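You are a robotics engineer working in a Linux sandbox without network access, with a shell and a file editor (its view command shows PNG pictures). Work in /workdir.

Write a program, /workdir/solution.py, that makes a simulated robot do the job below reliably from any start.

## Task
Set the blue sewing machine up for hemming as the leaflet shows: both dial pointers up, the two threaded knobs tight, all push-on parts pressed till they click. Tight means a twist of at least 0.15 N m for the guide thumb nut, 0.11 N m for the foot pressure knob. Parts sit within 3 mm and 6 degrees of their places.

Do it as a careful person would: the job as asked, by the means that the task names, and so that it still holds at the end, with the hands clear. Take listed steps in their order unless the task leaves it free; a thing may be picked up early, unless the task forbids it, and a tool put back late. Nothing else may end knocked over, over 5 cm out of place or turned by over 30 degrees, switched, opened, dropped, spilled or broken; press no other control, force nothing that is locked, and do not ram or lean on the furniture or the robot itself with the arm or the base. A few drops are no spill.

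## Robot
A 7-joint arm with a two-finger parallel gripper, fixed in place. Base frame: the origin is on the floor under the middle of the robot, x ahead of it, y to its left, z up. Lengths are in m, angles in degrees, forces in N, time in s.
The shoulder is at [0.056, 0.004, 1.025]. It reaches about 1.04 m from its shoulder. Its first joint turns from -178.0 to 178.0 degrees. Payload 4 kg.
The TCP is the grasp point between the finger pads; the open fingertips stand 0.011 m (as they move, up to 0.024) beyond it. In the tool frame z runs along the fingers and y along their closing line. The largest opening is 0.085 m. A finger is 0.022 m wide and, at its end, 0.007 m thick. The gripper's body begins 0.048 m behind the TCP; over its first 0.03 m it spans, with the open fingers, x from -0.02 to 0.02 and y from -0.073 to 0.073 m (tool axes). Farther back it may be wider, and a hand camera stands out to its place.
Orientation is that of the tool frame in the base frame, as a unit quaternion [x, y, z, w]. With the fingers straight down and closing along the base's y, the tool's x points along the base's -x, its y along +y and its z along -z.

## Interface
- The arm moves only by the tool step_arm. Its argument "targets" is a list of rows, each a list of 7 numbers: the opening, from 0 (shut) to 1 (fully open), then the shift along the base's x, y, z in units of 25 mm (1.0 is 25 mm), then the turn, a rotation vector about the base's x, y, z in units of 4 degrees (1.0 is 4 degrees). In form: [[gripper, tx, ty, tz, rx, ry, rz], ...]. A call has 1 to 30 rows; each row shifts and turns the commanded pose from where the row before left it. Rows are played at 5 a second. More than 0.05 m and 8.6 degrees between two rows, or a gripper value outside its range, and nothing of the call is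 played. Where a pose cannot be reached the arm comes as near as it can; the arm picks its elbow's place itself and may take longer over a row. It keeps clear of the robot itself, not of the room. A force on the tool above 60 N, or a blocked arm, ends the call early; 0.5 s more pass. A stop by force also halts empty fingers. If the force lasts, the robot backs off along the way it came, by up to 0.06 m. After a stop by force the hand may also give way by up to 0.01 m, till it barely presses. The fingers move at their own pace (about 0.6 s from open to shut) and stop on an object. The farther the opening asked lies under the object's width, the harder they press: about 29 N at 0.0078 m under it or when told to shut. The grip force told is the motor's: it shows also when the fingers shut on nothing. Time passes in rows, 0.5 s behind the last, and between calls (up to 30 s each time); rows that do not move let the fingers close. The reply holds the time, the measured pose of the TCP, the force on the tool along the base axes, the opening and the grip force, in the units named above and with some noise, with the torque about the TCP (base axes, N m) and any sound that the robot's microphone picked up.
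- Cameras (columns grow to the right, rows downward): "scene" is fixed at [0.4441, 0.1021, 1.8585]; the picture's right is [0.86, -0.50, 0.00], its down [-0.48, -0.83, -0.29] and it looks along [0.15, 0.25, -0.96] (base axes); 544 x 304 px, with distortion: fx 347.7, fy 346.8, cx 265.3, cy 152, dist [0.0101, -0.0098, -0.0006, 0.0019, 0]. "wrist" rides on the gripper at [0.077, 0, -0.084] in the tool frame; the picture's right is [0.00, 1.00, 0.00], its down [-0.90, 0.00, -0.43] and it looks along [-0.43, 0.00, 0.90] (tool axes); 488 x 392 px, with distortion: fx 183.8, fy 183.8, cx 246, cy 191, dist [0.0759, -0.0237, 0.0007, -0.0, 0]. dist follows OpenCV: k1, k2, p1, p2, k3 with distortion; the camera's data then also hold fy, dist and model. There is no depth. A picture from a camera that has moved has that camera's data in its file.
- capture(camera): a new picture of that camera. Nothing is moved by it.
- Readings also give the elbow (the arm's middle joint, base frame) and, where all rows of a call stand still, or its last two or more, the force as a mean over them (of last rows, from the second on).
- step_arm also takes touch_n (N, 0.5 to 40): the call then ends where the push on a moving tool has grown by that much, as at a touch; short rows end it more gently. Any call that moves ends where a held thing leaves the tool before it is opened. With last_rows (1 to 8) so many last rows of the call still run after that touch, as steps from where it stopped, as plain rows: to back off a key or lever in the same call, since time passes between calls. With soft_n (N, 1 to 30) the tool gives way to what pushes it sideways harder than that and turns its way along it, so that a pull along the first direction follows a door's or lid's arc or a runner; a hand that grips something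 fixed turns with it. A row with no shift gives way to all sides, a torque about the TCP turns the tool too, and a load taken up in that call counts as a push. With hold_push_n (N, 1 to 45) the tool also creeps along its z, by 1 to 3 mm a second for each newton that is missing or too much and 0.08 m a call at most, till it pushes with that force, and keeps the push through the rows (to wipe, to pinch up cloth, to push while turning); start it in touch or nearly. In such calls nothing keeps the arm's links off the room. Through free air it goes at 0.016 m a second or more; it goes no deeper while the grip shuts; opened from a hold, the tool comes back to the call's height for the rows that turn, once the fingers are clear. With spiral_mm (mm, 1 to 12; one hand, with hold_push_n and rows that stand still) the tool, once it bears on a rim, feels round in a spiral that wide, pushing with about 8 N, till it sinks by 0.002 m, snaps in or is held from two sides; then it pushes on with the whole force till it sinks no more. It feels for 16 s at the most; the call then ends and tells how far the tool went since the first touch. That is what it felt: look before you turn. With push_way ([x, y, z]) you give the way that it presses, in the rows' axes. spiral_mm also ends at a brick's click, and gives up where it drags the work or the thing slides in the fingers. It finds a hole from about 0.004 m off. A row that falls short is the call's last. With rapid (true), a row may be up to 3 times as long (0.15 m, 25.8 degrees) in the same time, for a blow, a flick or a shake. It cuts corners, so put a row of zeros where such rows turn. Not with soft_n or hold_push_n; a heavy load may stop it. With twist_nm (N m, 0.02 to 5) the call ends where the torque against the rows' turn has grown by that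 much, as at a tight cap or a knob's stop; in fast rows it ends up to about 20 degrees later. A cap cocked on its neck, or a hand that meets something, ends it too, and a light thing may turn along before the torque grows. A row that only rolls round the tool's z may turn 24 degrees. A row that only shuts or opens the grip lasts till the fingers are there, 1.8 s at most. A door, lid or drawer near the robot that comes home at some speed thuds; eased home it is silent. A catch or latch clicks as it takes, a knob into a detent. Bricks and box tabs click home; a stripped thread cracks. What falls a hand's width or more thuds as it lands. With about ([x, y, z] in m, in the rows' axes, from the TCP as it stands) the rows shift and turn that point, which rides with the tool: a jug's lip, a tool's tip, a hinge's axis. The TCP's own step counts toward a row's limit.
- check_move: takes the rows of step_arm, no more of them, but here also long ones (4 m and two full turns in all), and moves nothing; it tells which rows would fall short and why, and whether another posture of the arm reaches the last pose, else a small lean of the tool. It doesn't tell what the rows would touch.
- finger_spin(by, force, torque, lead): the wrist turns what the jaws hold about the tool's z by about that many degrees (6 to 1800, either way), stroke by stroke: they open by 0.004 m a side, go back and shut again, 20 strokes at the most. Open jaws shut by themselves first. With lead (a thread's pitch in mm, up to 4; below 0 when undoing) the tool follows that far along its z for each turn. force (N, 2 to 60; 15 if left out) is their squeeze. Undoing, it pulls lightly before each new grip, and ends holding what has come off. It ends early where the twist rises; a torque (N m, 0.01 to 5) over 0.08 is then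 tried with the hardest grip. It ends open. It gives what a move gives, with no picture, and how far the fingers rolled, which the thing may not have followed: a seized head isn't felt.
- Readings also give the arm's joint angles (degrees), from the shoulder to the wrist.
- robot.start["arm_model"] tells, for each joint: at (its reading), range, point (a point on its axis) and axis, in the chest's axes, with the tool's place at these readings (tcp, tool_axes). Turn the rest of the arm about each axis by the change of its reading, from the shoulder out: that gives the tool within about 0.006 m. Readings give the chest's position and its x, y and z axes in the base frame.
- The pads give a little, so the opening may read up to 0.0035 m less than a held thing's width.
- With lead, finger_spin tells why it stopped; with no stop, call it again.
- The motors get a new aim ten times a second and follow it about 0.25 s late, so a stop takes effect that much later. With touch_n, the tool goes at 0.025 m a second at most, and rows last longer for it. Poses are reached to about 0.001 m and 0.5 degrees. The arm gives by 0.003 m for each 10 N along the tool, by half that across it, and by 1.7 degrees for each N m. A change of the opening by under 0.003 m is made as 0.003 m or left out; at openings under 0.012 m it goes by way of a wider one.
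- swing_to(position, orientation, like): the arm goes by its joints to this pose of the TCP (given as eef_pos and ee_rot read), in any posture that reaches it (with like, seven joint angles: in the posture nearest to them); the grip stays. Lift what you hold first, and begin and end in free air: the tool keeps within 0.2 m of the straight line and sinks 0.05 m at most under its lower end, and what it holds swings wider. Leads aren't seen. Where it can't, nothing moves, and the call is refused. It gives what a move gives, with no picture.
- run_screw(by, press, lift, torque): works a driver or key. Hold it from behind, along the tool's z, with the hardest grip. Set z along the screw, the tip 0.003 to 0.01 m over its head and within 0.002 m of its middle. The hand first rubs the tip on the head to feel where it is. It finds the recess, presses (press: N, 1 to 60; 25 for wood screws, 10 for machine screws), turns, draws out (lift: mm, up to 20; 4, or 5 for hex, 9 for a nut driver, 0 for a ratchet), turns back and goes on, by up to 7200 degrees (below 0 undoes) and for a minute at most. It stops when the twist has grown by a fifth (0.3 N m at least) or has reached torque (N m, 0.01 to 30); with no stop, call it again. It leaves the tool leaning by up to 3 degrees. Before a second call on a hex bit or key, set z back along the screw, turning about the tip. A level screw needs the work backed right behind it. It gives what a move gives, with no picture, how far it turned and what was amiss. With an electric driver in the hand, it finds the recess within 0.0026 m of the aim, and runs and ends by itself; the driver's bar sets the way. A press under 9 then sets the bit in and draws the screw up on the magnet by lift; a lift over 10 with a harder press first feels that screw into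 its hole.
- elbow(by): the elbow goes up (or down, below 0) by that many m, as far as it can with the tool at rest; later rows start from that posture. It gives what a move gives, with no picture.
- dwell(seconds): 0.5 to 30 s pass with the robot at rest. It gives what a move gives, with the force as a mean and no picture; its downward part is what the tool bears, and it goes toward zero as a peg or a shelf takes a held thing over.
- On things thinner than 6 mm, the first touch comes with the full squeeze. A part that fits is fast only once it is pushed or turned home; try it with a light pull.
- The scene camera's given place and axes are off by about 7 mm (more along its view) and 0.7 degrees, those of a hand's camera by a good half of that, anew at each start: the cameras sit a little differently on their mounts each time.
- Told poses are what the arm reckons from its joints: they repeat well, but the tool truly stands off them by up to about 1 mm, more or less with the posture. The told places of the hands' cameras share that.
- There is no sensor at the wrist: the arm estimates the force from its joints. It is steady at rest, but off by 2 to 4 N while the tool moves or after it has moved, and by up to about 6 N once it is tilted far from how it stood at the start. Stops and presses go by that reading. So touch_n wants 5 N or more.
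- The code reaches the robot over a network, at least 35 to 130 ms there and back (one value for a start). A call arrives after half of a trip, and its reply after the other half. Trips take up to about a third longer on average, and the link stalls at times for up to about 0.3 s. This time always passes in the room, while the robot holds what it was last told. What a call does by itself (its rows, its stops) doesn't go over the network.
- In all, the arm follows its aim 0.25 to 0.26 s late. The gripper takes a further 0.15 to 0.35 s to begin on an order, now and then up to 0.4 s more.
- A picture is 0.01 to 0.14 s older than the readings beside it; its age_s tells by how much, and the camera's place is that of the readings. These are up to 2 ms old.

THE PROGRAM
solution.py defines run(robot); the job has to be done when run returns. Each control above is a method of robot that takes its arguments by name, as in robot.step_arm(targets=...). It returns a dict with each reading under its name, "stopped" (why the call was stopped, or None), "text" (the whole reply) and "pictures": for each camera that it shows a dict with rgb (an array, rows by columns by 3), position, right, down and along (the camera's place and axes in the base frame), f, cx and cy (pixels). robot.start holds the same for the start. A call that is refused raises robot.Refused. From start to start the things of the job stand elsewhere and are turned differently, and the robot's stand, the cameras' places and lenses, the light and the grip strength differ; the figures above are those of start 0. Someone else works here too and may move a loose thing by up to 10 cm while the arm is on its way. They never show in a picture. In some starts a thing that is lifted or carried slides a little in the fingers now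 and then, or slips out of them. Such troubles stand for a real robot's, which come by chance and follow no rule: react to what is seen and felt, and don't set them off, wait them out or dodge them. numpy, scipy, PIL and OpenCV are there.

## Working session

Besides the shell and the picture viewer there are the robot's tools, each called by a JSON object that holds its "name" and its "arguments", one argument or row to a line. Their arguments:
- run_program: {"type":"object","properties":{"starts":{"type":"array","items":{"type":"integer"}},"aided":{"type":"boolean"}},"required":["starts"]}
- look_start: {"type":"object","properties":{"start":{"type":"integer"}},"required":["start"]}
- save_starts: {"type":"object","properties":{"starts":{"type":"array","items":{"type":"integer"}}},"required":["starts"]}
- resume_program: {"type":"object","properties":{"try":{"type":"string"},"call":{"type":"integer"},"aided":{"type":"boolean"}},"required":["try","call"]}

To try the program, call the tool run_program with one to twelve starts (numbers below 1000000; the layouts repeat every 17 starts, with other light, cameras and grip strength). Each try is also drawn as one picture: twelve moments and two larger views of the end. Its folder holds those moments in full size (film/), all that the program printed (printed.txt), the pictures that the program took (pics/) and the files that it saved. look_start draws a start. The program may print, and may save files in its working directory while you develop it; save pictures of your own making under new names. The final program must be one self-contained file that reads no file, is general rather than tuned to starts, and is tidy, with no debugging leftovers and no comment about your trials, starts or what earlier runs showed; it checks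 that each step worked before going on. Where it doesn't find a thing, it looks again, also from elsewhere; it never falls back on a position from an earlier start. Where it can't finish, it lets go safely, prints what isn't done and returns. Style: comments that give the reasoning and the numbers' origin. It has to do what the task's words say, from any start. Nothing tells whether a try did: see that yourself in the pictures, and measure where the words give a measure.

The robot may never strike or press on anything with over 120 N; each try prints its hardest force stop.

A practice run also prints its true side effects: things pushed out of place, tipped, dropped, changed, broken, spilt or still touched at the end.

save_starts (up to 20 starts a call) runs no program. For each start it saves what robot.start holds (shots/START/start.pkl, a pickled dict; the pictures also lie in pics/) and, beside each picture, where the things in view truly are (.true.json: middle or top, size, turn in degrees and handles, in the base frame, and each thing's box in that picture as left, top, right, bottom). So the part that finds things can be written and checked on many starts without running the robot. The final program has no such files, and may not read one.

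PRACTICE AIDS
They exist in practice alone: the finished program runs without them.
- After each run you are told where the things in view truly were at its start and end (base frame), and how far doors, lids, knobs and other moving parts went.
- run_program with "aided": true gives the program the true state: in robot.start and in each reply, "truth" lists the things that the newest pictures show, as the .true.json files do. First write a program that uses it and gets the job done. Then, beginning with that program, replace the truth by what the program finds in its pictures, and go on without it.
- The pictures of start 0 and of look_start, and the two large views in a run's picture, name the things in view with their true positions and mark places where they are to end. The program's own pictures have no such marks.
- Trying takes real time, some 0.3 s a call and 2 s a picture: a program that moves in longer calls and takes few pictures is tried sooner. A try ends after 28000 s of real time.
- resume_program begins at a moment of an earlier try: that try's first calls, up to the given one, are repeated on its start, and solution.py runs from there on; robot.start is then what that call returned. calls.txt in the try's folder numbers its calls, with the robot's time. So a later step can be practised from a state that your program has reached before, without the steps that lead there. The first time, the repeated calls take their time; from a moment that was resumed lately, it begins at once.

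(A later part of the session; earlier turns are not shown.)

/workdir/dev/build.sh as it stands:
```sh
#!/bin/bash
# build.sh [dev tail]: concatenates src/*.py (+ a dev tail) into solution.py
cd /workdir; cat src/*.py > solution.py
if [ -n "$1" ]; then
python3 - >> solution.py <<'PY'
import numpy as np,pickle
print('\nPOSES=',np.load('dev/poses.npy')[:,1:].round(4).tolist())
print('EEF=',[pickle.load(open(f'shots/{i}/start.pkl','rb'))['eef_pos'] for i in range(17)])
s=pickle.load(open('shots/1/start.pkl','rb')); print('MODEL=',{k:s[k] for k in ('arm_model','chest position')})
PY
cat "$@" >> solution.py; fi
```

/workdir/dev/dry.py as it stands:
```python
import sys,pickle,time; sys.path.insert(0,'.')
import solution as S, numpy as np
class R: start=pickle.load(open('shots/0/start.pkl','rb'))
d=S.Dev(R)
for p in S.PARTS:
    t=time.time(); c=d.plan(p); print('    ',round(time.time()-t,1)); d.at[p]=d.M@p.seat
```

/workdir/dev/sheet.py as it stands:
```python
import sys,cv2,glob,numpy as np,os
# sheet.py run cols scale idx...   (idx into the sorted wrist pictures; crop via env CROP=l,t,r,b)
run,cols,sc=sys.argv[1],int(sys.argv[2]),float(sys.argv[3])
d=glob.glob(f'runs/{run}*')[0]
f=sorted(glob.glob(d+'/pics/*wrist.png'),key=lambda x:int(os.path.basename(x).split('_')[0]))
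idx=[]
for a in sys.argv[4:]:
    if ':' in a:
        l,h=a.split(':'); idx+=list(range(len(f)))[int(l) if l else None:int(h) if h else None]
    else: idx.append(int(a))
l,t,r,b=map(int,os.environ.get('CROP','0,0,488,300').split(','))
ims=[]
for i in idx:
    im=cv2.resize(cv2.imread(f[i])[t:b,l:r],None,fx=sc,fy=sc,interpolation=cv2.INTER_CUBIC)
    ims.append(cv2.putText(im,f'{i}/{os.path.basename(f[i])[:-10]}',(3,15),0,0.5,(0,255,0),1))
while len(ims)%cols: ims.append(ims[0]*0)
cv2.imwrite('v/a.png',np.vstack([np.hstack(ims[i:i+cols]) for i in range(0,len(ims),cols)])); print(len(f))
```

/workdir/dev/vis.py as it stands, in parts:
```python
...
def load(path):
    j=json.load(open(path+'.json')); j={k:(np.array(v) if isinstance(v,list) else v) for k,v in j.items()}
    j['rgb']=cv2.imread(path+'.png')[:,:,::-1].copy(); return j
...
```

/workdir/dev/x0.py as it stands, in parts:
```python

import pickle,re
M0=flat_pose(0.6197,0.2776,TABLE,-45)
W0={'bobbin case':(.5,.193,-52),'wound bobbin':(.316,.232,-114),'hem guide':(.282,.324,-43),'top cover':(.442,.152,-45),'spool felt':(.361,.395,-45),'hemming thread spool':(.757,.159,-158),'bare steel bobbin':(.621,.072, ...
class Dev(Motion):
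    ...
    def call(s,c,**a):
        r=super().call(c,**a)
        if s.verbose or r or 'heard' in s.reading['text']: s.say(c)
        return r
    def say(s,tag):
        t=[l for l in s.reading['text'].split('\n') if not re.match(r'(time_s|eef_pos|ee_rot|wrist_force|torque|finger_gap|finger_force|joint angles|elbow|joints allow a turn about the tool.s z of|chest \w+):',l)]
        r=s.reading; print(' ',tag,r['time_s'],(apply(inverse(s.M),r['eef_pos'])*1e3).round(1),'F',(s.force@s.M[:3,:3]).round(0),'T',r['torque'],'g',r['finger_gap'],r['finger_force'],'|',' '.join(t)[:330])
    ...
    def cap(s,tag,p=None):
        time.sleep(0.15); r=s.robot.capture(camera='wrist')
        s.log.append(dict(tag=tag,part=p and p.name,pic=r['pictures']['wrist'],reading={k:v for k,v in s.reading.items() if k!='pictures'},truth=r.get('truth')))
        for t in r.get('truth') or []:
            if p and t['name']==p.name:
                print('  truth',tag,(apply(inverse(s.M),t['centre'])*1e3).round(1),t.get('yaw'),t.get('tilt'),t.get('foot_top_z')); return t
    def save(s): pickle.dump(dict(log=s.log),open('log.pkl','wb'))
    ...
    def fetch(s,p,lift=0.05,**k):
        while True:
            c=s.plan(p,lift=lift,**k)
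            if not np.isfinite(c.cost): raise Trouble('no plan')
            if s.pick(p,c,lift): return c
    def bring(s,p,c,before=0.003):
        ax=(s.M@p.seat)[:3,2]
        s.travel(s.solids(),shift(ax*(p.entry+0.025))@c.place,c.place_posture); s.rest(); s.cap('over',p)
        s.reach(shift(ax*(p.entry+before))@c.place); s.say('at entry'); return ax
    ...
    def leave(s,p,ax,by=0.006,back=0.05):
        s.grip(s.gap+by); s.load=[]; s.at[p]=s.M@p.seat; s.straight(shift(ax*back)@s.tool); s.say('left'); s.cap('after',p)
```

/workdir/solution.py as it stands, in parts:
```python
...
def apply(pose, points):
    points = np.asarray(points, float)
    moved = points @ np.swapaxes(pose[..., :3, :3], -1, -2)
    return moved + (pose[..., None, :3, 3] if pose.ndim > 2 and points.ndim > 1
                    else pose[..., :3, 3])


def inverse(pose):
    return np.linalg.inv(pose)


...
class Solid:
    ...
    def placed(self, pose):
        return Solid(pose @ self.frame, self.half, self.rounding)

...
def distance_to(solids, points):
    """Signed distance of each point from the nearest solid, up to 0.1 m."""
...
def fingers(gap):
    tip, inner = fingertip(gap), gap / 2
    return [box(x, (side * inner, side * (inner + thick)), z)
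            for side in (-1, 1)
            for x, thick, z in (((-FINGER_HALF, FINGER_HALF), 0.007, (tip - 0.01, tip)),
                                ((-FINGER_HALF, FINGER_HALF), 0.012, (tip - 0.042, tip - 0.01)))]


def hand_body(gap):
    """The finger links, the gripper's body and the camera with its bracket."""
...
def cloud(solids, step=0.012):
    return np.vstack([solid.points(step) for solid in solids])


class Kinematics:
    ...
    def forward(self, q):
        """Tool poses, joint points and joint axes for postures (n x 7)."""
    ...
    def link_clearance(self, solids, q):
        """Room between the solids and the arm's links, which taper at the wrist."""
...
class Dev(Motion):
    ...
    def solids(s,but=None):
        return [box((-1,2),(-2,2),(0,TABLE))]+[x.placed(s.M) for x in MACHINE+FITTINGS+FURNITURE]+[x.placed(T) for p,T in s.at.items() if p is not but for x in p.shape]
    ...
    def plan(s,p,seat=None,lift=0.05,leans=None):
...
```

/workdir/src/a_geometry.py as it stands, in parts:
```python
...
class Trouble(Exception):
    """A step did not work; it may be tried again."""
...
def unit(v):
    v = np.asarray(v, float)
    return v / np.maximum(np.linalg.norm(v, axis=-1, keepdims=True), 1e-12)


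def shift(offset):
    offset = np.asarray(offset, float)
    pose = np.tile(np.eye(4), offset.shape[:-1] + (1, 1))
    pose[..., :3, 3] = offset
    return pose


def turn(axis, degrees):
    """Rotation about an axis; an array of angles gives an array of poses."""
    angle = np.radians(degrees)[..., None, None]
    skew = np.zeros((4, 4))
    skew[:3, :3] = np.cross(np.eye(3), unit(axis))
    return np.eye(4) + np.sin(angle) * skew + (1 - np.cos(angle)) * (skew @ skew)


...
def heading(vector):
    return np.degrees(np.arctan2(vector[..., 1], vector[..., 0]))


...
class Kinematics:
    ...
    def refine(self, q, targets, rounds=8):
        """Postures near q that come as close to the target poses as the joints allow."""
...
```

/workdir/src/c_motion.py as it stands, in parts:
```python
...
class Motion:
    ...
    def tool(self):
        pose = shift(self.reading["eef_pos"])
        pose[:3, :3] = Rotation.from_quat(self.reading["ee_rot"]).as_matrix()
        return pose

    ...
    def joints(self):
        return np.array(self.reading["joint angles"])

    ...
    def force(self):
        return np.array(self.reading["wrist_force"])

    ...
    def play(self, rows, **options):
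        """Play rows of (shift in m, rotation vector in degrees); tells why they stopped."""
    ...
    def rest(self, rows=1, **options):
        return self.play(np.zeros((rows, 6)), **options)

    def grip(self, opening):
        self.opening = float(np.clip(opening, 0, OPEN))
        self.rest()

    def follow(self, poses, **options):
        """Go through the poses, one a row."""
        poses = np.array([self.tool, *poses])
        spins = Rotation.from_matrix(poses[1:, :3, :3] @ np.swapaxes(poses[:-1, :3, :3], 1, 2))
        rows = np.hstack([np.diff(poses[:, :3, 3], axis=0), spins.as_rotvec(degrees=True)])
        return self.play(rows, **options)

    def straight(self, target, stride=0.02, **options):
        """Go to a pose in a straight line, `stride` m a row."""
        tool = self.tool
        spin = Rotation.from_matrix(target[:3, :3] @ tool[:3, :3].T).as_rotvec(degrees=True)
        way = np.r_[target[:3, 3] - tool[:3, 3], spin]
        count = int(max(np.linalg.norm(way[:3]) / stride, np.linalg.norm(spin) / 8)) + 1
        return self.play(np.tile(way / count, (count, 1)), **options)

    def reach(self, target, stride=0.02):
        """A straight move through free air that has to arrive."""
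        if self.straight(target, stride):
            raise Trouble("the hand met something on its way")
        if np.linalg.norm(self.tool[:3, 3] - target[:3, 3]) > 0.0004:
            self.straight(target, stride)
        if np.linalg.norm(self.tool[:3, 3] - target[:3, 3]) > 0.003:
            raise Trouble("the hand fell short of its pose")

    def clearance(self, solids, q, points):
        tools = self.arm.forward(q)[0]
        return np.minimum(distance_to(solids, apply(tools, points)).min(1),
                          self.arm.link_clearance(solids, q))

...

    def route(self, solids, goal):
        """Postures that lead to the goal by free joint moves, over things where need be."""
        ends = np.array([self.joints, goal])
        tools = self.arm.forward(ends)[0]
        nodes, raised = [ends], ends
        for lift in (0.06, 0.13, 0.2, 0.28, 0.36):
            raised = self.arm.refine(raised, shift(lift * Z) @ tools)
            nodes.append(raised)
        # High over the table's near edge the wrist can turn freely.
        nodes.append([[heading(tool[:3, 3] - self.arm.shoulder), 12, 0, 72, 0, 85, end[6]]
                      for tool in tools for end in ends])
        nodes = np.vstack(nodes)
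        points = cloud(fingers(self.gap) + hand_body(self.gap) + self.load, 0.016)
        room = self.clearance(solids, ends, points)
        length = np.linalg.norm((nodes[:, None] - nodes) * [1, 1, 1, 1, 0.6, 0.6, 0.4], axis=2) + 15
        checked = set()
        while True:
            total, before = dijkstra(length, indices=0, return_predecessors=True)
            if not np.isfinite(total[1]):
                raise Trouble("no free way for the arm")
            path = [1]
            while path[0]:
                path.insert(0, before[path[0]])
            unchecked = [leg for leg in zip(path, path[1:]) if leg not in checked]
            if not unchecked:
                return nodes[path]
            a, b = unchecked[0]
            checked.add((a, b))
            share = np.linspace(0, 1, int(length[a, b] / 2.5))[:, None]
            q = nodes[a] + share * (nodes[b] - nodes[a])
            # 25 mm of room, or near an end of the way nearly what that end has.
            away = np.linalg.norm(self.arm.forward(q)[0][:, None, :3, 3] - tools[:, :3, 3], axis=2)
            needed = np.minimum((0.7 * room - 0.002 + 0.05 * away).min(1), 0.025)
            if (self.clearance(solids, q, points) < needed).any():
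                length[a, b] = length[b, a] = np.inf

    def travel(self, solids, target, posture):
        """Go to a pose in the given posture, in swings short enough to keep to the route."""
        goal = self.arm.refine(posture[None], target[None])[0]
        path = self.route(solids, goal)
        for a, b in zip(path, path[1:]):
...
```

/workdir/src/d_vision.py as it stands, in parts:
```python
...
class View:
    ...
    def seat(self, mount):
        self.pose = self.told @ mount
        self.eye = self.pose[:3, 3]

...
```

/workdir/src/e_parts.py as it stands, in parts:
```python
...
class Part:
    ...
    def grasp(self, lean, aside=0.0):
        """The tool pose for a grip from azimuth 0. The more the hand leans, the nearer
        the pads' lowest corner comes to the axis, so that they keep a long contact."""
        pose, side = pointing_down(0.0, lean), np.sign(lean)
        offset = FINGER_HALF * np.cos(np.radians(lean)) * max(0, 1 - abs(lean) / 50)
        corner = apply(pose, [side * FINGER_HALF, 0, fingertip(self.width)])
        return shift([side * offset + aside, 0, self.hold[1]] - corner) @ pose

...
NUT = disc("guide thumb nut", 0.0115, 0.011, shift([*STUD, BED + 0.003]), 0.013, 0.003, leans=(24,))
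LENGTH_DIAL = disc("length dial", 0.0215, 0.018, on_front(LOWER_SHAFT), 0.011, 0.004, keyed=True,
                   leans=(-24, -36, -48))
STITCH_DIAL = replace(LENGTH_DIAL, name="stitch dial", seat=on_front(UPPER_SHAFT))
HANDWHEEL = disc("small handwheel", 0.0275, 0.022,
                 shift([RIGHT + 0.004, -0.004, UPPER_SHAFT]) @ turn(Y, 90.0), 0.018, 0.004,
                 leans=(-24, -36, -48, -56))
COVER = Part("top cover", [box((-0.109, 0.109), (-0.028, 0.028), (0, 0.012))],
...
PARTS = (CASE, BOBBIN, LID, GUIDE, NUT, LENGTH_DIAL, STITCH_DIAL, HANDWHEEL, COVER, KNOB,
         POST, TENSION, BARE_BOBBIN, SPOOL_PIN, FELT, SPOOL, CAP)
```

{"name": "resume_program", "arguments": {
  "try": "018_start0",
  "call": 282,
  "aided": true
}}

```text
start 0: the program ran to its end; ended at 551 s after 61 calls; force stops 0; side effects: none; picture: runs/021_start0/film.png
truly, at the start (base frame, m): bobbin case middle [0.5, 0.193, 0.747], turned -52.0 degrees; wound bobbin middle [0.316, 0.232, 0.746], turned -114.0 degrees; hem guide middle [0.282, 0.324, 0.748], turned -43.0 degrees; top cover middle [0.442, 0.152, 0.746], turned -45.0 degrees; spool felt middle [0.361, 0.395, 0.754], turned -45.0 degrees; hemming thread spool middle [0.757, 0.159, 0.768], turned -158.0 degrees; bare steel bobbin middle [0.621, 0.072, 0.746], turned 153.0 degrees; bobbin cover middle [0.314, 0.442, 0.758], turned -45.0 degrees; guide thumb nut middle [0.614, 0.414, 0.745], turned -27.0 degrees; stitch dial middle [0.649, 0.008, 0.749], turned -11.0 degrees; length dial middle [0.703, 0.099, 0.749], turned -109.0 degrees; small handwheel middle [0.825, 0.207, 0.751], turned 77.0 degrees; foot pressure knob middle [0.366, 0.284, 0.749], turned -101.0 degrees; thread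 guide post middle [0.356, 0.491, 0.766], turned -45.0 degrees; tension wheel middle [0.35, 0.156, 0.747], turned 55.0 degrees; spool pin middle [0.406, 0.442, 0.791], turned -45.0 degrees
truly, at the end (base frame, m): hem guide middle [0.513, 0.27, 0.803], turned -43.0 degrees; top cover middle [0.442, 0.152, 0.746], turned -45.0 degrees; spool felt middle [0.361, 0.395, 0.754], turned -45.0 degrees; hemming thread spool middle [0.757, 0.159, 0.768], turned -158.0 degrees; bare steel bobbin middle [0.621, 0.072, 0.746], turned 153.0 degrees; bobbin cover middle [0.464, 0.322, 0.797], turned -45.0 degrees; guide thumb nut middle [0.513, 0.27, 0.803], turned 134.0 degrees; stitch dial middle [0.649, 0.008, 0.749], turned -11.0 degrees; length dial middle [0.703, 0.099, 0.749], turned -109.0 degrees; small handwheel middle [0.825, 0.207, 0.751], turned 77.0 degrees; foot pressure knob middle [0.366, 0.284, 0.749], turned -101.0 degrees; thread guide post middle [0.356, 0.491, 0.766], turned -45.0 degrees; tension wheel middle [0.35, 0.156, 0.747], turned 55.0 degrees; spool pin middle [0.406, 0.442, 0.791], turned -45.0 degrees; spool cap middle [0.704, 0.391, 0.747], turned 150.0 degrees; pin rack middle [0.353, 0.438, 0.749], turned -45.0 degrees
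0 3 0.05 True -86.2 0.0 -0.16 -0.14 [139.0] 0
0 3 0.1 False -100.4 0.04 -0.09 -0.09 [139.0] 0
1 3 0.2 True -79.3 -0.18 -0.23 -0.11 [137.0] 0
1 3 0.25 False -99.9 0.0 0.05 -0.1 [136.0] 0
1 3 0.3 False -100.0 -0.04 -0.07 -0.18 [135.0] 0
1 3 0.4 False -99.8 0.03 -0.03 -0.12 [135.0] 0
1 7.5 0.3 False -99.8 0.0 -0.01 -0.1 [135.0] 0
1 7.5 0.4 False -100.0 -0.02 0.02 -0.07 [134.0] 0
1 7.5 0.5 False -100.3 -0.32 -0.03 -0.13 [134.0] 0
```

```bash
cd /workdir && cat > dev/t6.py <<'EOF'
def run(robot):
    d=Dev(robot,PARTS[:4]); p=NUT; d.grip(0.031)
    pose=lambda az,h=0: d.M@shift(h*Z)@p.seat@turn(Z,az)@p.grasp(24)
    d.say=lambda t:None
    d.follow([pose(a) for a in np.linspace(heading(-d.tool[:3,1])+45-90,-90,10)[1:]])
    for way in (Z,d.M[:3,1]):
        d.reach(pose(-90,-0.001)); d.grip(0); o=d.tool[:3,3]; out=[]
        for k in range(9):
            d.play(np.array([[*(0.0015*way),0,0,0]])); out.append((round((d.tool[:3,3]-o)@way*1e3,1),round(d.force@way,1),d.gap))
        print(out); d.grip(0.031)
EOF
dev/build.sh dev/x0.py dev/t6.py; sed -i 's/^import pickle,re$/import pickle,re\nnp.set_printoptions(suppress=True,linewidth=200,legacy="1.25")/' dev/x0.py; dev/build.sh dev/x0.py dev/t6.py
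```

```text
(no output)
```

{"name": "resume_program", "arguments": {
  "try": "018_start0",
  "call": 282,
  "aided": true
}}

```text
start 0: the program ran to its end; ended at 503 s after 28 calls; force stops 0; side effects: none; picture: runs/022_start0/film.png
truly, at the start (base frame, m): bobbin case middle [0.5, 0.193, 0.747], turned -52.0 degrees; wound bobbin middle [0.316, 0.232, 0.746], turned -114.0 degrees; hem guide middle [0.282, 0.324, 0.748], turned -43.0 degrees; top cover middle [0.442, 0.152, 0.746], turned -45.0 degrees; spool felt middle [0.361, 0.395, 0.754], turned -45.0 degrees; hemming thread spool middle [0.757, 0.159, 0.768], turned -158.0 degrees; bare steel bobbin middle [0.621, 0.072, 0.746], turned 153.0 degrees; bobbin cover middle [0.314, 0.442, 0.758], turned -45.0 degrees; guide thumb nut middle [0.614, 0.414, 0.745], turned -27.0 degrees; stitch dial middle [0.649, 0.008, 0.749], turned -11.0 degrees; length dial middle [0.703, 0.099, 0.749], turned -109.0 degrees; small handwheel middle [0.825, 0.207, 0.751], turned 77.0 degrees; foot pressure knob middle [0.366, 0.284, 0.749], turned -101.0 degrees; thread guide post middle [0.356, 0.491, 0.766], turned -45.0 degrees; tension wheel middle [0.35, 0.156, 0.747], turned 55.0 degrees; spool pin middle [0.406, 0.442, 0.791], turned -45.0 degrees
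truly, at the end (base frame, m): hem guide middle [0.513, 0.27, 0.803], turned -43.0 degrees; top cover middle [0.442, 0.152, 0.746], turned -45.0 degrees; spool felt middle [0.361, 0.395, 0.754], turned -45.0 degrees; hemming thread spool middle [0.757, 0.159, 0.768], turned -158.0 degrees; bare steel bobbin middle [0.621, 0.072, 0.746], turned 153.0 degrees; bobbin cover middle [0.464, 0.322, 0.797], turned -45.0 degrees; guide thumb nut middle [0.513, 0.27, 0.803], turned 139.0 degrees; stitch dial middle [0.649, 0.008, 0.749], turned -11.0 degrees; length dial middle [0.703, 0.099, 0.749], turned -109.0 degrees; small handwheel middle [0.825, 0.207, 0.751], turned 77.0 degrees; foot pressure knob middle [0.366, 0.284, 0.749], turned -101.0 degrees; thread guide post middle [0.356, 0.491, 0.766], turned -45.0 degrees; spool pin middle [0.406, 0.442, 0.791], turned -45.0 degrees; spool cap middle [0.704, 0.391, 0.747], turned 150.0 degrees; pin rack middle [0.353, 0.438, 0.749], turned -45.0 degrees; leaflet middle [0.788, 0.585, 1.043], turned -44.0 degrees
[(0.0, -2.7, 0.0223), (0.0, -6.9, 0.0223), (0.0, -8.8, 0.0223), (0.0, -12.1, 0.0223), (0.0, -14.0, 0.0223), (0.1, -17.3, 0.0223), (0.8, -18.2, 0.0223), (1.9, -18.7, 0.0223), (12.9, -0.4, 0.0)]
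[(0.1, -2.5, 0.0223), (0.1, -4.3, 0.0223), (0.2, -7.7, 0.0223), (0.2, -10.2, 0.0223), (0.4, -13.5, 0.0223), (0.9, -14.3, 0.0223), (2.2, -14.7, 0.0223), (3.0, -15.4, 0.0223), (4.8, -15.3, 0.0223)]
```

```bash
cd /workdir
sed -i 's/leans=(-24, -36, -48, -56))/leans=(-36, -48, -56, -64))/' src/e_parts.py
cat > dev/t7.py <<'EOF'
def run(robot):
    d=Dev(robot,PARTS[:5]); d.grip(0.031); d.straight(shift(0.05*Z)@d.tool)
    try:
        for p in (LENGTH_DIAL,STITCH_DIAL,HANDWHEEL):
            c=d.fetch(p); ax=d.bring(p,c,0.005)
            d.rest(10,hold_push_n=25,push_way=list(-ax),spiral_mm=4); d.say('spiral'); d.cap('in',p)
            d.leave(p,ax,0.012)
    except Trouble as e: print('TROUBLE',e)
    d.save()
EOF
dev/build.sh dev/x0.py dev/t7.py; python3 dev/dry.py | grep -v '^  ' | sed -n 6,10p
```

```text
length dial (-24, 0, -180, -180, 0.0, 0.4)
stitch dial (-24, 0, 90, 90, 0.0, 0.4)
small handwheel (-36, 0, -15, -180, 0.8, inf)
top cover (0, 0, 0, 0, 0.0, 0.9)
foot pressure knob (0, 0, -75, -180, 0.0, 0.4)
```

{"name": "resume_program", "arguments": {
  "try": "018_start0",
  "call": 282,
  "aided": true
}}

```text
start 0: the program ran to its end; ended at 556 s after 39 calls; force stops 0; side effects: hm stitch is still touched; picture: runs/023_start0/film.png
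truly, at the start (base frame, m): bobbin case middle [0.5, 0.193, 0.747], turned -52.0 degrees; wound bobbin middle [0.316, 0.232, 0.746], turned -114.0 degrees; hem guide middle [0.282, 0.324, 0.748], turned -43.0 degrees; top cover middle [0.442, 0.152, 0.746], turned -45.0 degrees; spool felt middle [0.361, 0.395, 0.754], turned -45.0 degrees; hemming thread spool middle [0.757, 0.159, 0.768], turned -158.0 degrees; bare steel bobbin middle [0.621, 0.072, 0.746], turned 153.0 degrees; bobbin cover middle [0.314, 0.442, 0.758], turned -45.0 degrees; guide thumb nut middle [0.614, 0.414, 0.745], turned -27.0 degrees; stitch dial middle [0.649, 0.008, 0.749], turned -11.0 degrees; length dial middle [0.703, 0.099, 0.749], turned -109.0 degrees; small handwheel middle [0.825, 0.207, 0.751], turned 77.0 degrees; foot pressure knob middle [0.366, 0.284, 0.749], turned -101.0 degrees; thread guide post middle [0.356, 0.491, 0.766], turned -45.0 degrees; tension wheel middle [0.35, 0.156, 0.747], turned 55.0 degrees; spool pin middle [0.406, 0.442, 0.791], turned -45.0 degrees
truly, at the end (base frame, m): hem guide middle [0.513, 0.27, 0.803], turned -43.0 degrees; top cover middle [0.442, 0.152, 0.746], turned -45.0 degrees; spool felt middle [0.361, 0.395, 0.754], turned -45.0 degrees; hemming thread spool middle [0.757, 0.159, 0.768], turned -158.0 degrees; bare steel bobbin middle [0.621, 0.072, 0.746], turned 153.0 degrees; bobbin cover middle [0.464, 0.322, 0.797], turned -45.0 degrees; guide thumb nut middle [0.513, 0.27, 0.803], turned 139.0 degrees; stitch dial middle [0.649, 0.007, 0.86], turned -11.0 degrees; length dial middle [0.634, 0.185, 0.838], turned -45.0 degrees; small handwheel middle [0.825, 0.207, 0.751], turned 77.0 degrees; foot pressure knob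 middle [0.366, 0.284, 0.749], turned -101.0 degrees; thread guide post middle [0.356, 0.491, 0.766], turned -45.0 degrees; tension wheel middle [0.35, 0.156, 0.747], turned 55.0 degrees; spool pin middle [0.406, 0.442, 0.791], turned -45.0 degrees; spool cap middle [0.704, 0.391, 0.747], turned 150.0 degrees
length dial (-24, 0, -180, -180, 0.0, 0.4)
  truth hover [185.2 -67.4   9. ] -109.0 0 [0.74, 0.758]
  down 500.7 [186.7 -71.1  28.4] F [-0.  1.  0.] T [-0.07, 0.0, -0.03] g 0.0592 0.0 | 
  grip 503.5 [186.5 -71.1  28.4] F [-0.  1.  0.] T [-0.09, -0.03, -0.03] g 0.0432 29.0 | mean force: [0.47, 0.99, 0.13]
  truth held [185.2 -67.4  60. ] -109.0 0 [0.791, 0.809]
  truth over [ 75.6 -90.7  97. ] 147.0 90 [0.815, 0.859]
  at entry 527.6 [ 75.7 -90.9 101. ] F [-0.  2. -2.] T [0.09, 0.1, -0.19] g 0.0432 28.8 | 
  step_arm 531.3 [ 75.7 -70.4 102.5] F [-3. -2. -2.] T [0.02, -0.06, -0.31] g 0.0432 28.4 | mean force: [-8.09, -6.0, 0.12] the tool went since the first touch: [0.0083, 0.0078, 0.0011] stopped in row 10: it sank and bears again, or is held from two sides; the commanded pose is now the measured one
  spiral 531.3 [ 75.7 -70.4 102.5] F [-3. -2. -2.] T [0.02, -0.06, -0.31] g 0.0432 28.4 | mean force: [-8.09, -6.0, 0.12] the tool went since the first touch: [0.0083, 0.0078, 0.0011] stopped in row 10: it sank and bears again, or is held from two sides; the commanded pose is now the measured one
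  truth in [ 76.3 -54.7  98. ] 130.0 90 [0.816, 0.86]
  left 533.6 [  75.8 -119.8  102.3] F [ 0.  2. -2.] T [0.1, 0.07, -0.2] g 0.0556 0.0 | 
  truth after [ 75.6 -55.4  98. ] -45.0 90 [0.816, 0.86]
stitch dial (-24, 0, 90, 90, 0.0, 0.4)
  truth hover [ 211.4 -169.9    9. ] -11.0 0 [0.74, 0.758]
  down 550.4 [ 213.8 -172.7   28.4] F [0. 1. 0.] T [0.0, 0.15, -0.04] g 0.0596 0.0 | 
  grip 553.2 [ 213.3 -173.    28.5] F [0. 0. 0.] T [0.04, 0.04, -0.12] g 0.0432 28.7 | mean force: [0.3, 0.19, 0.26]
  truth held [ 212.1 -170.6   60. ] -11.0 0 [0.791, 0.809]
TROUBLE the arm cannot swing there (it found no way there; nothing moved)
```

```bash
cd /workdir && CROP=124,100,364,340 python3 dev/sheet.py 023 6 1.05 -7:; tail -22 runs/023_start0/calls.txt | tr '\n' ';'
```

```text
7
299 525.2 s swing_to;300 525.9 s step_arm;301 526.1 s capture;302 526.9 s step_arm;303 527.6 s step_arm;304 531.3 s step_arm;305 531.5 s capture;306 532.5 s step_arm;307 533.6 s step_arm;308 533.8 s capture;309 537.6 s swing_to;310 545.9 s swing_to;311 547.1 s step_arm;312 547.3 s capture;313 548.4 s step_arm;314 549.1 s step_arm;315 550.4 s step_arm;316 552.3 s step_arm;317 553.2 s step_arm;318 554.4 s step_arm;319 554.6 s capture;320 555.9 s swing_to;
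```

View /workdir/v/a.png

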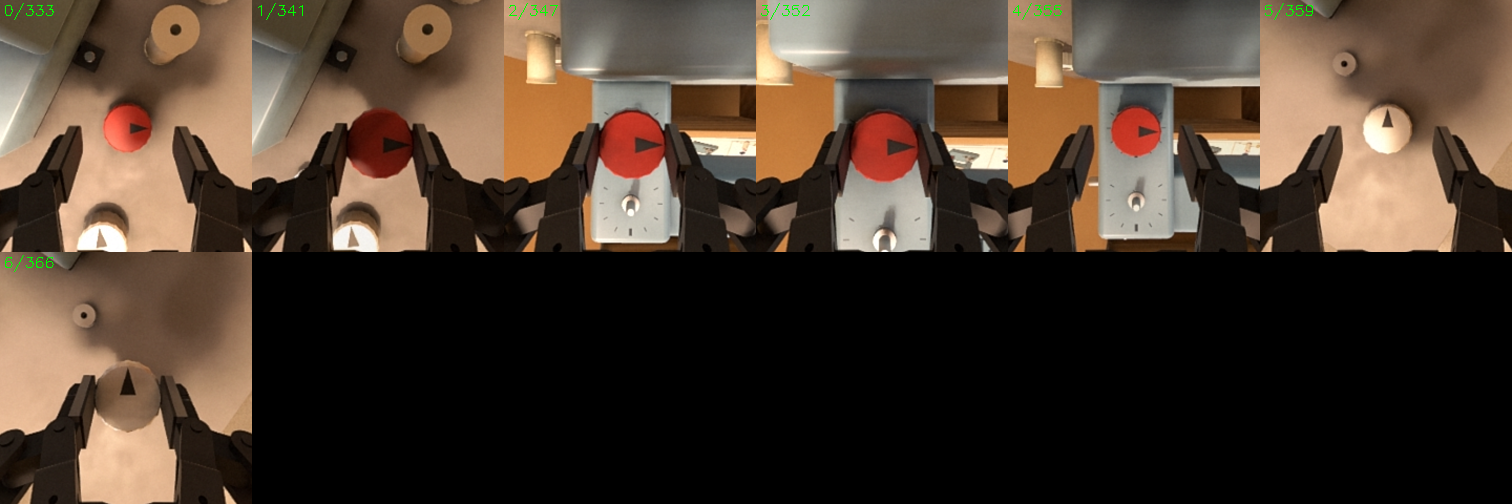

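```bash
cd /workdir && sed -i "s/'stitch dial':(.649,.008,-11),'length dial':(.703,.099,-109)/'stitch dial':(.649,.008,79),'length dial':(.703,.099,-19)/" dev/x0.py && python3 - <<'EOF'
s=open('/workdir/dev/x0.py').read()
s=s.replace("        r=super().call(c,**a)\n","""        try: r=super().call(c,**a)
        except s.robot.Refused as e: print('REFUSED',c,s.joints.round(),np.round(a.get('like',0)),np.round(a.get('position',0),3),e); raise
""")
open('/workdir/dev/x0.py','w').write(s)
EOF
cat > dev/t7.py <<'EOF'
def run(robot):
    d=Dev(robot,PARTS[:5]); d.grip(0.031); d.straight(shift(0.05*Z)@d.tool)
    try:
        for p,off in ((LENGTH_DIAL,0),(STITCH_DIAL,20)):
            c=d.fetch(p,seat=d.M@p.seat@turn(Z,off)); ax=d.bring(p,c,0.005)
            d.rest(10,hold_push_n=25,push_way=list(-ax),spiral_mm=4); d.say('spiral'); d.cap('in',p)
            d.rest(6,hold_push_n=15,push_way=list(-ax)); d.say('push'); d.cap('in',p)
            for k in range(off//4+1 if off else 0):
                ab=(d.M@p.seat)[:3,3]-d.tool[:3,3]
                d.play(np.array([[0,0,0,*(-2*ax)]]*2),about=ab.tolist(),hold_push_n=12,push_way=list(-ax)); d.say('turn'); d.cap('in',p)
            d.leave(p,ax,0.012)
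    except Trouble as e: print('TROUBLE',e)
    d.save()
EOF
dev/build.sh dev/x0.py dev/t7.py
```

```text
(no output)
```

{"name": "resume_program", "arguments": {
  "try": "018_start0",
  "call": 282,
  "aided": true
}}

```text
start 0: the program ran to its end; ended at 510 s after 15 calls; force stops 0; side effects: hm length is still touched; picture: runs/024_start0/film.png
truly, at the start (base frame, m): bobbin case middle [0.5, 0.193, 0.747], turned -52.0 degrees; wound bobbin middle [0.316, 0.232, 0.746], turned -114.0 degrees; hem guide middle [0.282, 0.324, 0.748], turned -43.0 degrees; top cover middle [0.442, 0.152, 0.746], turned -45.0 degrees; spool felt middle [0.361, 0.395, 0.754], turned -45.0 degrees; hemming thread spool middle [0.757, 0.159, 0.768], turned -158.0 degrees; bare steel bobbin middle [0.621, 0.072, 0.746], turned 153.0 degrees; bobbin cover middle [0.314, 0.442, 0.758], turned -45.0 degrees; guide thumb nut middle [0.614, 0.414, 0.745], turned -27.0 degrees; stitch dial middle [0.649, 0.008, 0.749], turned -11.0 degrees; length dial middle [0.703, 0.099, 0.749], turned -109.0 degrees; small handwheel middle [0.825, 0.207, 0.751], turned 77.0 degrees; foot pressure knob middle [0.366, 0.284, 0.749], turned -101.0 degrees; thread guide post middle [0.356, 0.491, 0.766], turned -45.0 degrees; tension wheel middle [0.35, 0.156, 0.747], turned 55.0 degrees; spool pin middle [0.406, 0.442, 0.791], turned -45.0 degrees
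truly, at the end (base frame, m): hem guide middle [0.513, 0.27, 0.803], turned -43.0 degrees; top cover middle [0.442, 0.152, 0.746], turned -45.0 degrees; spool felt middle [0.361, 0.395, 0.754], turned -45.0 degrees; hemming thread spool middle [0.757, 0.159, 0.768], turned -158.0 degrees; bare steel bobbin middle [0.621, 0.072, 0.746], turned 153.0 degrees; bobbin cover middle [0.464, 0.322, 0.797], turned -45.0 degrees; guide thumb nut middle [0.513, 0.27, 0.803], turned 139.0 degrees; stitch dial middle [0.649, 0.008, 0.749], turned -11.0 degrees; length dial middle [0.703, 0.1, 0.86], turned -109.0 degrees; small handwheel middle [0.825, 0.207, 0.751], turned 77.0 degrees; foot pressure knob middle [0.366, 0.284, 0.749], turned -101.0 degrees; thread guide post middle [0.356, 0.491, 0.766], turned -45.0 degrees; tension wheel middle [0.35, 0.156, 0.747], turned 55.0 degrees; spool pin middle [0.406, 0.442, 0.791], turned -45.0 degrees; spool cap middle [0.704, 0.391, 0.747], turned 150.0 degrees
length dial (-48, 0, 120, 120, 0.0, 2.8)
  truth hover [185.2 -67.4   9. ] -109.0 0 [0.74, 0.758]
  down 504.2 [193.3 -73.2  27. ] F [-0. -0.  0.] T [-0.03, 0.07, -0.01] g 0.0592 0.0 | 
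  grip 507.0 [193.2 -73.1  27.4] F [ 0.  1. -0.] T [-0.03, 0.15, 0.08] g 0.0428 29.0 | mean force: [0.53, 0.39, -0.15]
  truth held [184.5 -66.7  59. ] -109.0 0 [0.79, 0.808]
REFUSED swing_to [-12.  71.  -4.  34. -40.  95. 115.] [ -15.   63.    0.   82.  -66.   80. -103.] [0.602 0.142 0.842] it found no way there; nothing moved
TROUBLE the arm cannot swing there (it found no way there; nothing moved)
```

```bash
cd /workdir && cat > dev/dry2.py <<'EOF'
import sys,pickle,time; sys.path.insert(0,'.')
from solution import *
class R: start=pickle.load(open('shots/0/start.pkl','rb'))
d=Dev(R,PARTS[:5]); p=LENGTH_DIAL; c=d.plan(p)
so=d.solids(p)
a=np.array([-12.,71,-4,34,-40,95,115]); b=np.array([-15.,63,0,82,-66,80,-103])
q=a+np.linspace(0,1,12)[:,None]*(b-a); T,P,_=d.arm.forward(q)
pts=cloud(fingers(0.043)+hand_body(0.043)+[x.placed(inverse(c.grasp)) for x in p.shape])
print(distance_to(so,apply(T,pts)).min(1).round(3)); print(d.arm.link_clearance(so,q).round(3)); print(T[:,:3,3].round(3).T); print(P[-1].round(3))
EOF
python3 dev/dry2.py
```

```text
length dial (-48, 0, 120, 120, 0.0, 2.8)
[0.056 0.043 0.032 0.022 0.016 0.013 0.01  0.01  0.007 0.008 0.015 0.011]
[0.042 0.042 0.042 0.042 0.042 0.042 0.042 0.042 0.042 0.042 0.042 0.042]
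[[0.702 0.693 0.684 0.675 0.665 0.656 0.647 0.638 0.629 0.62  0.61  0.601]
 [0.092 0.1   0.107 0.113 0.119 0.124 0.129 0.133 0.137 0.14  0.143 0.145]
 [0.874 0.87  0.867 0.864 0.861 0.859 0.856 0.854 0.851 0.849 0.846 0.843]]
[[ 0.06   0.     0.896]
 [ 0.059 -0.005  1.025]
 [ 0.238 -0.06   1.12 ]
 [ 0.421 -0.102  1.216]
 [ 0.538 -0.127  1.045]
 [ 0.597 -0.143  0.958]
 [ 0.599  0.013  0.896]]
```

```bash
cd /workdir && python3 - <<'EOF'
s=open('/workdir/src/c_motion.py').read()
a=s.index("    def route(")
s=s[:a]+'''    def route(self, solids, goal):
        """Legs (posture, posture, room) that lead to the goal by free joint moves. Out of
        and into narrow places the hand moves straight; all other legs keep 22 mm of room."""
        nodes, straight = [self.joints, goal], {}
        tools = self.arm.forward(np.array(nodes))[0]
        points = cloud(fingers(self.gap) + hand_body(self.gap) + self.load, 0.014)
        room = self.clearance(solids, np.array(nodes), points)
        for end in (0, 1):
            for way, steps in ((Z, 7), (unit(Z - 2 * tools[end, :3, 2]), 4)):
                last = end
                for step in range(1, steps + 1):
                    raised = shift(0.05 * step * way) @ tools[end]
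                    nodes.append(self.arm.refine(nodes[last][None], raised[None])[0])
                    needed = min(0.002, room[end] - 0.002)
                    straight[last, len(nodes) - 1] = straight[len(nodes) - 1, last] = needed
                    last = len(nodes) - 1
        # High over the table's near edge the wrist can turn freely.
        nodes = np.vstack(nodes + [[heading(tool[:3, 3] - self.arm.shoulder), 12, 0, 72, 0, 85, end[6]]
                                   for tool in tools for end in nodes[:2]])
        length = np.linalg.norm((nodes[:, None] - nodes) * [1, 1, 1, 1, 0.6, 0.6, 0.4], axis=2) + 15
        narrow = self.clearance(solids, nodes, points) < 0.022
        blocked = narrow[:, None] | narrow
        for leg in straight:
            blocked[leg], length[leg] = False, length[leg] - 10
        length[blocked] = np.inf
        rooms = {}
        while True:
            total, before = dijkstra(length, indices=0, return_predecessors=True)
            if not np.isfinite(total[1]):
                raise Trouble("no free way for the arm")
            path = [1]
            while path[0]:
                path.insert(0, before[path[0]])
            legs = list(zip(path, path[1:]))
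            unchecked = [leg for leg in legs if leg not in rooms]
            if not unchecked:
                return [(nodes[a], nodes[b], rooms[a, b], (a, b) in straight) for a, b in legs]
            a, b = unchecked[0]
            q = np.linspace(nodes[a], nodes[b], int(length[a, b] / 2.5) + 3)
            rooms[a, b] = self.clearance(solids, q, points).min()
            if rooms[a, b] < straight.get((a, b), 0.022):
                length[a, b] = length[b, a] = np.inf

    def travel(self, solids, target, posture):
        """Go to a pose in the given posture."""
        goal = self.arm.refine(posture[None], target[None])[0]
        for a, b, room, straight in self.route(solids, goal):
            for begin, end in self.swings(a, b):
                if straight or not self.swing(end):
                    self.glide(begin, end, 0.04 if room > 0.012 else 0.015)
        self.reach(target)

    def swings(self, a, b):
        """Split a joint move until each piece is within what swing_to accepts."""
        share = np.linspace(0, 1, 9)[:, None]
        track = self.arm.forward(a + share * (b - a))[0][:, :3, 3]
        bulge = np.linalg.norm(track - track[0] - share * (track[-1] - track[0]), axis=1).max()
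        if bulge < 0.12 and track[:, 2].min() > track[[0, -1], 2].min() - 0.03:
            return [(a, b)]
        return self.swings(a, (a + b) / 2) + self.swings((a + b) / 2, b)

    def swing(self, q):
        """Go to a posture by the joints; False if the robot's own planner declines."""
        pose = self.arm.forward(q[None])[0][0]
        try:
            stopped = self.call("swing_to", position=pose[:3, 3].tolist(), like=q.tolist(),
                                orientation=Rotation.from_matrix(pose[:3, :3]).as_quat().tolist())
        except self.robot.Refused:
            return False
        if stopped:
            raise Trouble("the arm met something on its way")
        return True

    def glide(self, a, b, stride):
        """Lead the tool, row by row, along the way that a joint move would take it."""
        fine = self.arm.forward(np.linspace(a, b, 21))[0]
        steps = np.linalg.norm(np.diff(fine[:, :3, 3], axis=0), axis=1) / stride
        spins = Rotation.from_matrix(fine[1:, :3, :3] @ np.swapaxes(fine[:-1, :3, :3], 1, 2))
        count = int(20 * max(steps.max(), np.degrees(spins.magnitude().max()) / 7)) + 1
        self.reach(fine[0], within=0.004)
        if self.follow(self.arm.forward(np.linspace(a, b, count + 1)[1:])[0]):
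            raise Trouble("the hand met something on its way")
'''
old=s[s.index("    def reach("):s.index("    def clearance(")]
new='''    def reach(self, target, stride=0.02, within=0.0004):
        """A straight move through free air that has to arrive."""
        for _ in range(2):
            if self.miss(target) > within and self.straight(target, stride):
                raise Trouble("the hand met something on its way")
        if self.miss(target) > within + 0.003:
            raise Trouble("the hand fell short of its pose")

    def miss(self, target):
        """How far the tool is from a pose; a turn counts by its arc at 0.06 m."""
        error = inverse(target) @ self.tool
        return max(np.linalg.norm(error[:3, 3]), 0.06 * Rotation.from_matrix(error[:3, :3]).magnitude())

'''
s=s.replace(old,new)
open('/workdir/src/c_motion.py','w').write(s)
s=open('/workdir/dev/x0.py').read()
s=s.replace("s.travel(s.solids(),shift(ax*(p.entry+0.025))@c.place,c.place_posture); s.rest();","s.travel(s.solids(),shift(ax*(p.entry+0.025))@c.place,c.place_posture);")
open('/workdir/dev/x0.py','w').write(s)
EOF
dev/build.sh dev/x0.py dev/t7.py
```

```text
(no output)
```

{"name": "resume_program", "arguments": {
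  "try": "018_start0",
  "call": 282,
  "aided": true
}}

```text
start 0: the program ran to its end; ended at 603 s after 74 calls; force stops 0; side effects: none; picture: runs/025_start0/film.png
truly, at the start (base frame, m): bobbin case middle [0.5, 0.193, 0.747], turned -52.0 degrees; wound bobbin middle [0.316, 0.232, 0.746], turned -114.0 degrees; hem guide middle [0.282, 0.324, 0.748], turned -43.0 degrees; top cover middle [0.442, 0.152, 0.746], turned -45.0 degrees; spool felt middle [0.361, 0.395, 0.754], turned -45.0 degrees; hemming thread spool middle [0.757, 0.159, 0.768], turned -158.0 degrees; bare steel bobbin middle [0.621, 0.072, 0.746], turned 153.0 degrees; bobbin cover middle [0.314, 0.442, 0.758], turned -45.0 degrees; guide thumb nut middle [0.614, 0.414, 0.745], turned -27.0 degrees; stitch dial middle [0.649, 0.008, 0.749], turned -11.0 degrees; length dial middle [0.703, 0.099, 0.749], turned -109.0 degrees; small handwheel middle [0.825, 0.207, 0.751], turned 77.0 degrees; foot pressure knob middle [0.366, 0.284, 0.749], turned -101.0 degrees; thread guide post middle [0.356, 0.491, 0.766], turned -45.0 degrees; tension wheel middle [0.35, 0.156, 0.747], turned 55.0 degrees; spool pin middle [0.406, 0.442, 0.791], turned -45.0 degrees
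truly, at the end (base frame, m): hem guide middle [0.513, 0.27, 0.803], turned -43.0 degrees; top cover middle [0.442, 0.152, 0.746], turned -45.0 degrees; spool felt middle [0.361, 0.395, 0.754], turned -45.0 degrees; hemming thread spool middle [0.757, 0.159, 0.768], turned -158.0 degrees; bobbin cover middle [0.464, 0.322, 0.797], turned -45.0 degrees; guide thumb nut middle [0.513, 0.27, 0.803], turned 139.0 degrees; stitch dial middle [0.634, 0.185, 0.906], turned -45.0 degrees; length dial middle [0.635, 0.186, 0.838], turned -45.0 degrees; small handwheel middle [0.825, 0.207, 0.751], turned 77.0 degrees; foot pressure knob middle [0.366, 0.284, 0.749], turned -101.0 degrees; thread guide post middle [0.356, 0.491, 0.766], turned -45.0 degrees; tension wheel middle [0.35, 0.156, 0.747], turned 55.0 degrees; spool pin middle [0.406, 0.442, 0.791], turned -45.0 degrees; spool cap middle [0.704, 0.391, 0.747], turned 150.0 degrees; pin rack middle [0.353, 0.438, 0.749], turned -45.0 degrees
.   103.1] F [ 1.  2. -1.] T [0.04, 0.17, 0.18] g 0.0547 0.0 | 
  truth after [ 75.6 -54.   98. ] -45.0 90 [0.816, 0.86]
stitch dial (-24, 0, 150, 150, 0.0, 0.4)
  truth hover [ 211.4 -169.9    9. ] -11.0 0 [0.74, 0.758]
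  down 561.1 [ 211.3 -165.5   29.3] F [-0.  1.  0.] T [-0.07, -0.06, 0.01] g 0.0589 0.1 | 
  grip 563.9 [ 211.3 -165.5   29.2] F [-0.  1.  0.] T [-0.06, -0.06, 0.0] g 0.0428 28.7 | mean force: [0.24, 0.67, 0.5]
  truth held [ 211.4 -169.9   59. ] -10.0 0 [0.79, 0.808]
  truth over [ 75.6 -89.3 164. ] -45.0 90 [0.876, 0.932]
  at entry 580.1 [ 76.4 -90.9 169.4] F [-1.  1. -2.] T [0.03, -0.04, -0.35] g 0.0428 28.5 | 
  step_arm 590.7 [ 75.9 -74.2 170.7] F [-1. -3. -1.] T [-0.02, -0.12, -0.26] g 0.0428 28.8 | mean force: [-5.02, -4.08, 0.12] the tool went since the first touch: [0.0003, 0.0008, 0.0009] stopped in row 10: it sank and bears again, or is held from two sides; the commanded pose is now the measured one
  spiral 590.7 [ 75.9 -74.2 170.7] F [-1. -3. -1.] T [-0.02, -0.12, -0.26] g 0.0428 28.8 | mean force: [-5.02, -4.08, 0.12] the tool went since the first touch: [0.0003, 0.0008, 0.0009] stopped in row 10: it sank and bears again, or is held from two sides; the commanded pose is now the measured one
  truth in [ 76.3 -54.7 166. ] -45.0 90 [0.878, 0.934]
  push 592.6 [ 76.1 -74.  170.6] F [ -4. -15.   3.] T [0.0, -0.15, -0.18] g 0.0428 29.3 | mean force: [-11.9, -7.22, 2.28]
  truth in [ 76.3 -54.7 166. ] -45.0 90 [0.878, 0.934]
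  turn 593.8 [ 76.2 -74.  170.6] F [ -3. -12.   3.] T [-0.14, -0.02, -0.19] g 0.0428 28.7 | 
  truth in [ 75.6 -54.  166. ] -45.0 90 [0.878, 0.933]
  turn 594.9 [ 76.6 -73.9 170.5] F [ -5. -13.   2.] T [0.06, -0.06, -0.2] g 0.0428 29.0 | 
  truth in [ 75.6 -54.  166. ] -45.0 90 [0.88, 0.931]
  turn 596.1 [ 76.9 -73.9 170.4] F [ -5. -14.   1.] T [0.09, -0.02, -0.12] g 0.0428 29.1 | 
  truth in [ 75.6 -54.  166. ] -45.0 90 [0.881, 0.93]
  turn 597.2 [ 77.1 -74.  170.5] F [ -4. -10.   0.] T [-0.03, 0.03, -0.17] g 0.0428 28.6 | 
  truth in [ 75.6 -54.  166. ] -45.0 90 [0.882, 0.929]
  turn 598.4 [ 77.6 -73.7 170.4] F [ -4. -13.   2.] T [0.03, 0.02, -0.16] g 0.0428 28.8 | 
  truth in [ 75.6 -54.  166. ] -45.0 89 [0.883, 0.928]
  turn 599.5 [ 78.  -73.8 170. ] F [ -3. -15.   3.] T [0.15, 0.09, -0.03] g 0.0428 28.5 | 
  truth in [ 75.6 -54.  166. ] -45.0 90 [0.883, 0.928]
  left 602.6 [  77.6 -118.2  170.8] F [-0.  2. -2.] T [0.18, 0.01, -0.1] g 0.0547 0.1 | 
  truth after [ 75.6 -55.4 166. ] -45.0 90 [0.883, 0.928]
```

```bash
cd /workdir && head -16 runs/025_start0/printed.txt | cut -c1-330; CROP=144,130,344,330 python3 dev/sheet.py 025 6 1.25 2 3 4 5 8 9 11 13 16 17
```

```text
length dial (-48, 0, 120, 120, 0.0, 2.8)
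  truth hover [185.2 -67.4   9. ] -109.0 0 [0.74, 0.758]
  down 513.6 [193.4 -72.5  26.7] F [-1.  1. -1.] T [-0.04, -0.05, -0.02] g 0.0592 0.1 | 
  grip 516.1 [193.5 -72.7  26.6] F [-1.  0. -1.] T [0.04, -0.01, -0.02] g 0.0428 28.6 | mean force: [-0.31, 0.76, -1.16]
  truth held [184.5 -66.7  60. ] -109.0 0 [0.791, 0.809]
REFUSED swing_to [-12.  76.  -3.  34. -41.  92. 118.] [ -18.   60.    1.   80.  -64.   85. -106.] [0.602 0.105 0.876] it found no way there; nothing moved
  truth over [ 75.6 -90.7  96. ] -45.0 90 [0.814, 0.858]
  at entry 531.1 [ 83.8 -87.2 102.6] F [-1.  0. -2.] T [0.09, 0.01, -0.04] g 0.0428 28.8 | 
  step_arm 540.8 [ 84.3 -70.6 103.3] F [ 0.  0. -1.] T [0.09, -0.04, 0.08] g 0.0428 28.5 | mean force: [-5.21, -4.85, -0.77] the tool went since the first touch: [0.001, 0.0009, 0.0004] heard: snap stopped in row 10: it sank and bears again, or is held from two sides; the commanded pose is now the measured one
  spiral 540.8 [ 84.3 -70.6 103.3] F [ 0.  0. -1.] T [0.09, -0.04, 0.08] g 0.0428 28.5 | mean force: [-5.21, -4.85, -0.77] the tool went since the first touch: [0.001, 0.0009, 0.0004] heard: snap stopped in row 10: it sank and bears again, or is held from two sides; the commanded pose is now the measured one
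  truth in [ 75.6 -54.   98. ] -45.0 90 [0.816, 0.86]
  push 542.7 [ 84.4 -70.4 103.3] F [ -4. -15.   2.] T [0.12, -0.21, 0.29] g 0.0428 28.7 | mean force: [-12.63, -7.72, 2.27]
  truth in [ 75.6 -54.   98. ] -45.0 90 [0.816, 0.86]
  left 545.6 [  84.1 -114.   103.1] F [ 1.  2. -1.] T [0.04, 0.17, 0.18] g 0.0547 0.0 | 
  truth after [ 75.6 -54.   98. ] -45.0 90 [0.816, 0.86]
stitch dial (-24, 0, 150, 150, 0.0, 0.4)
18
```

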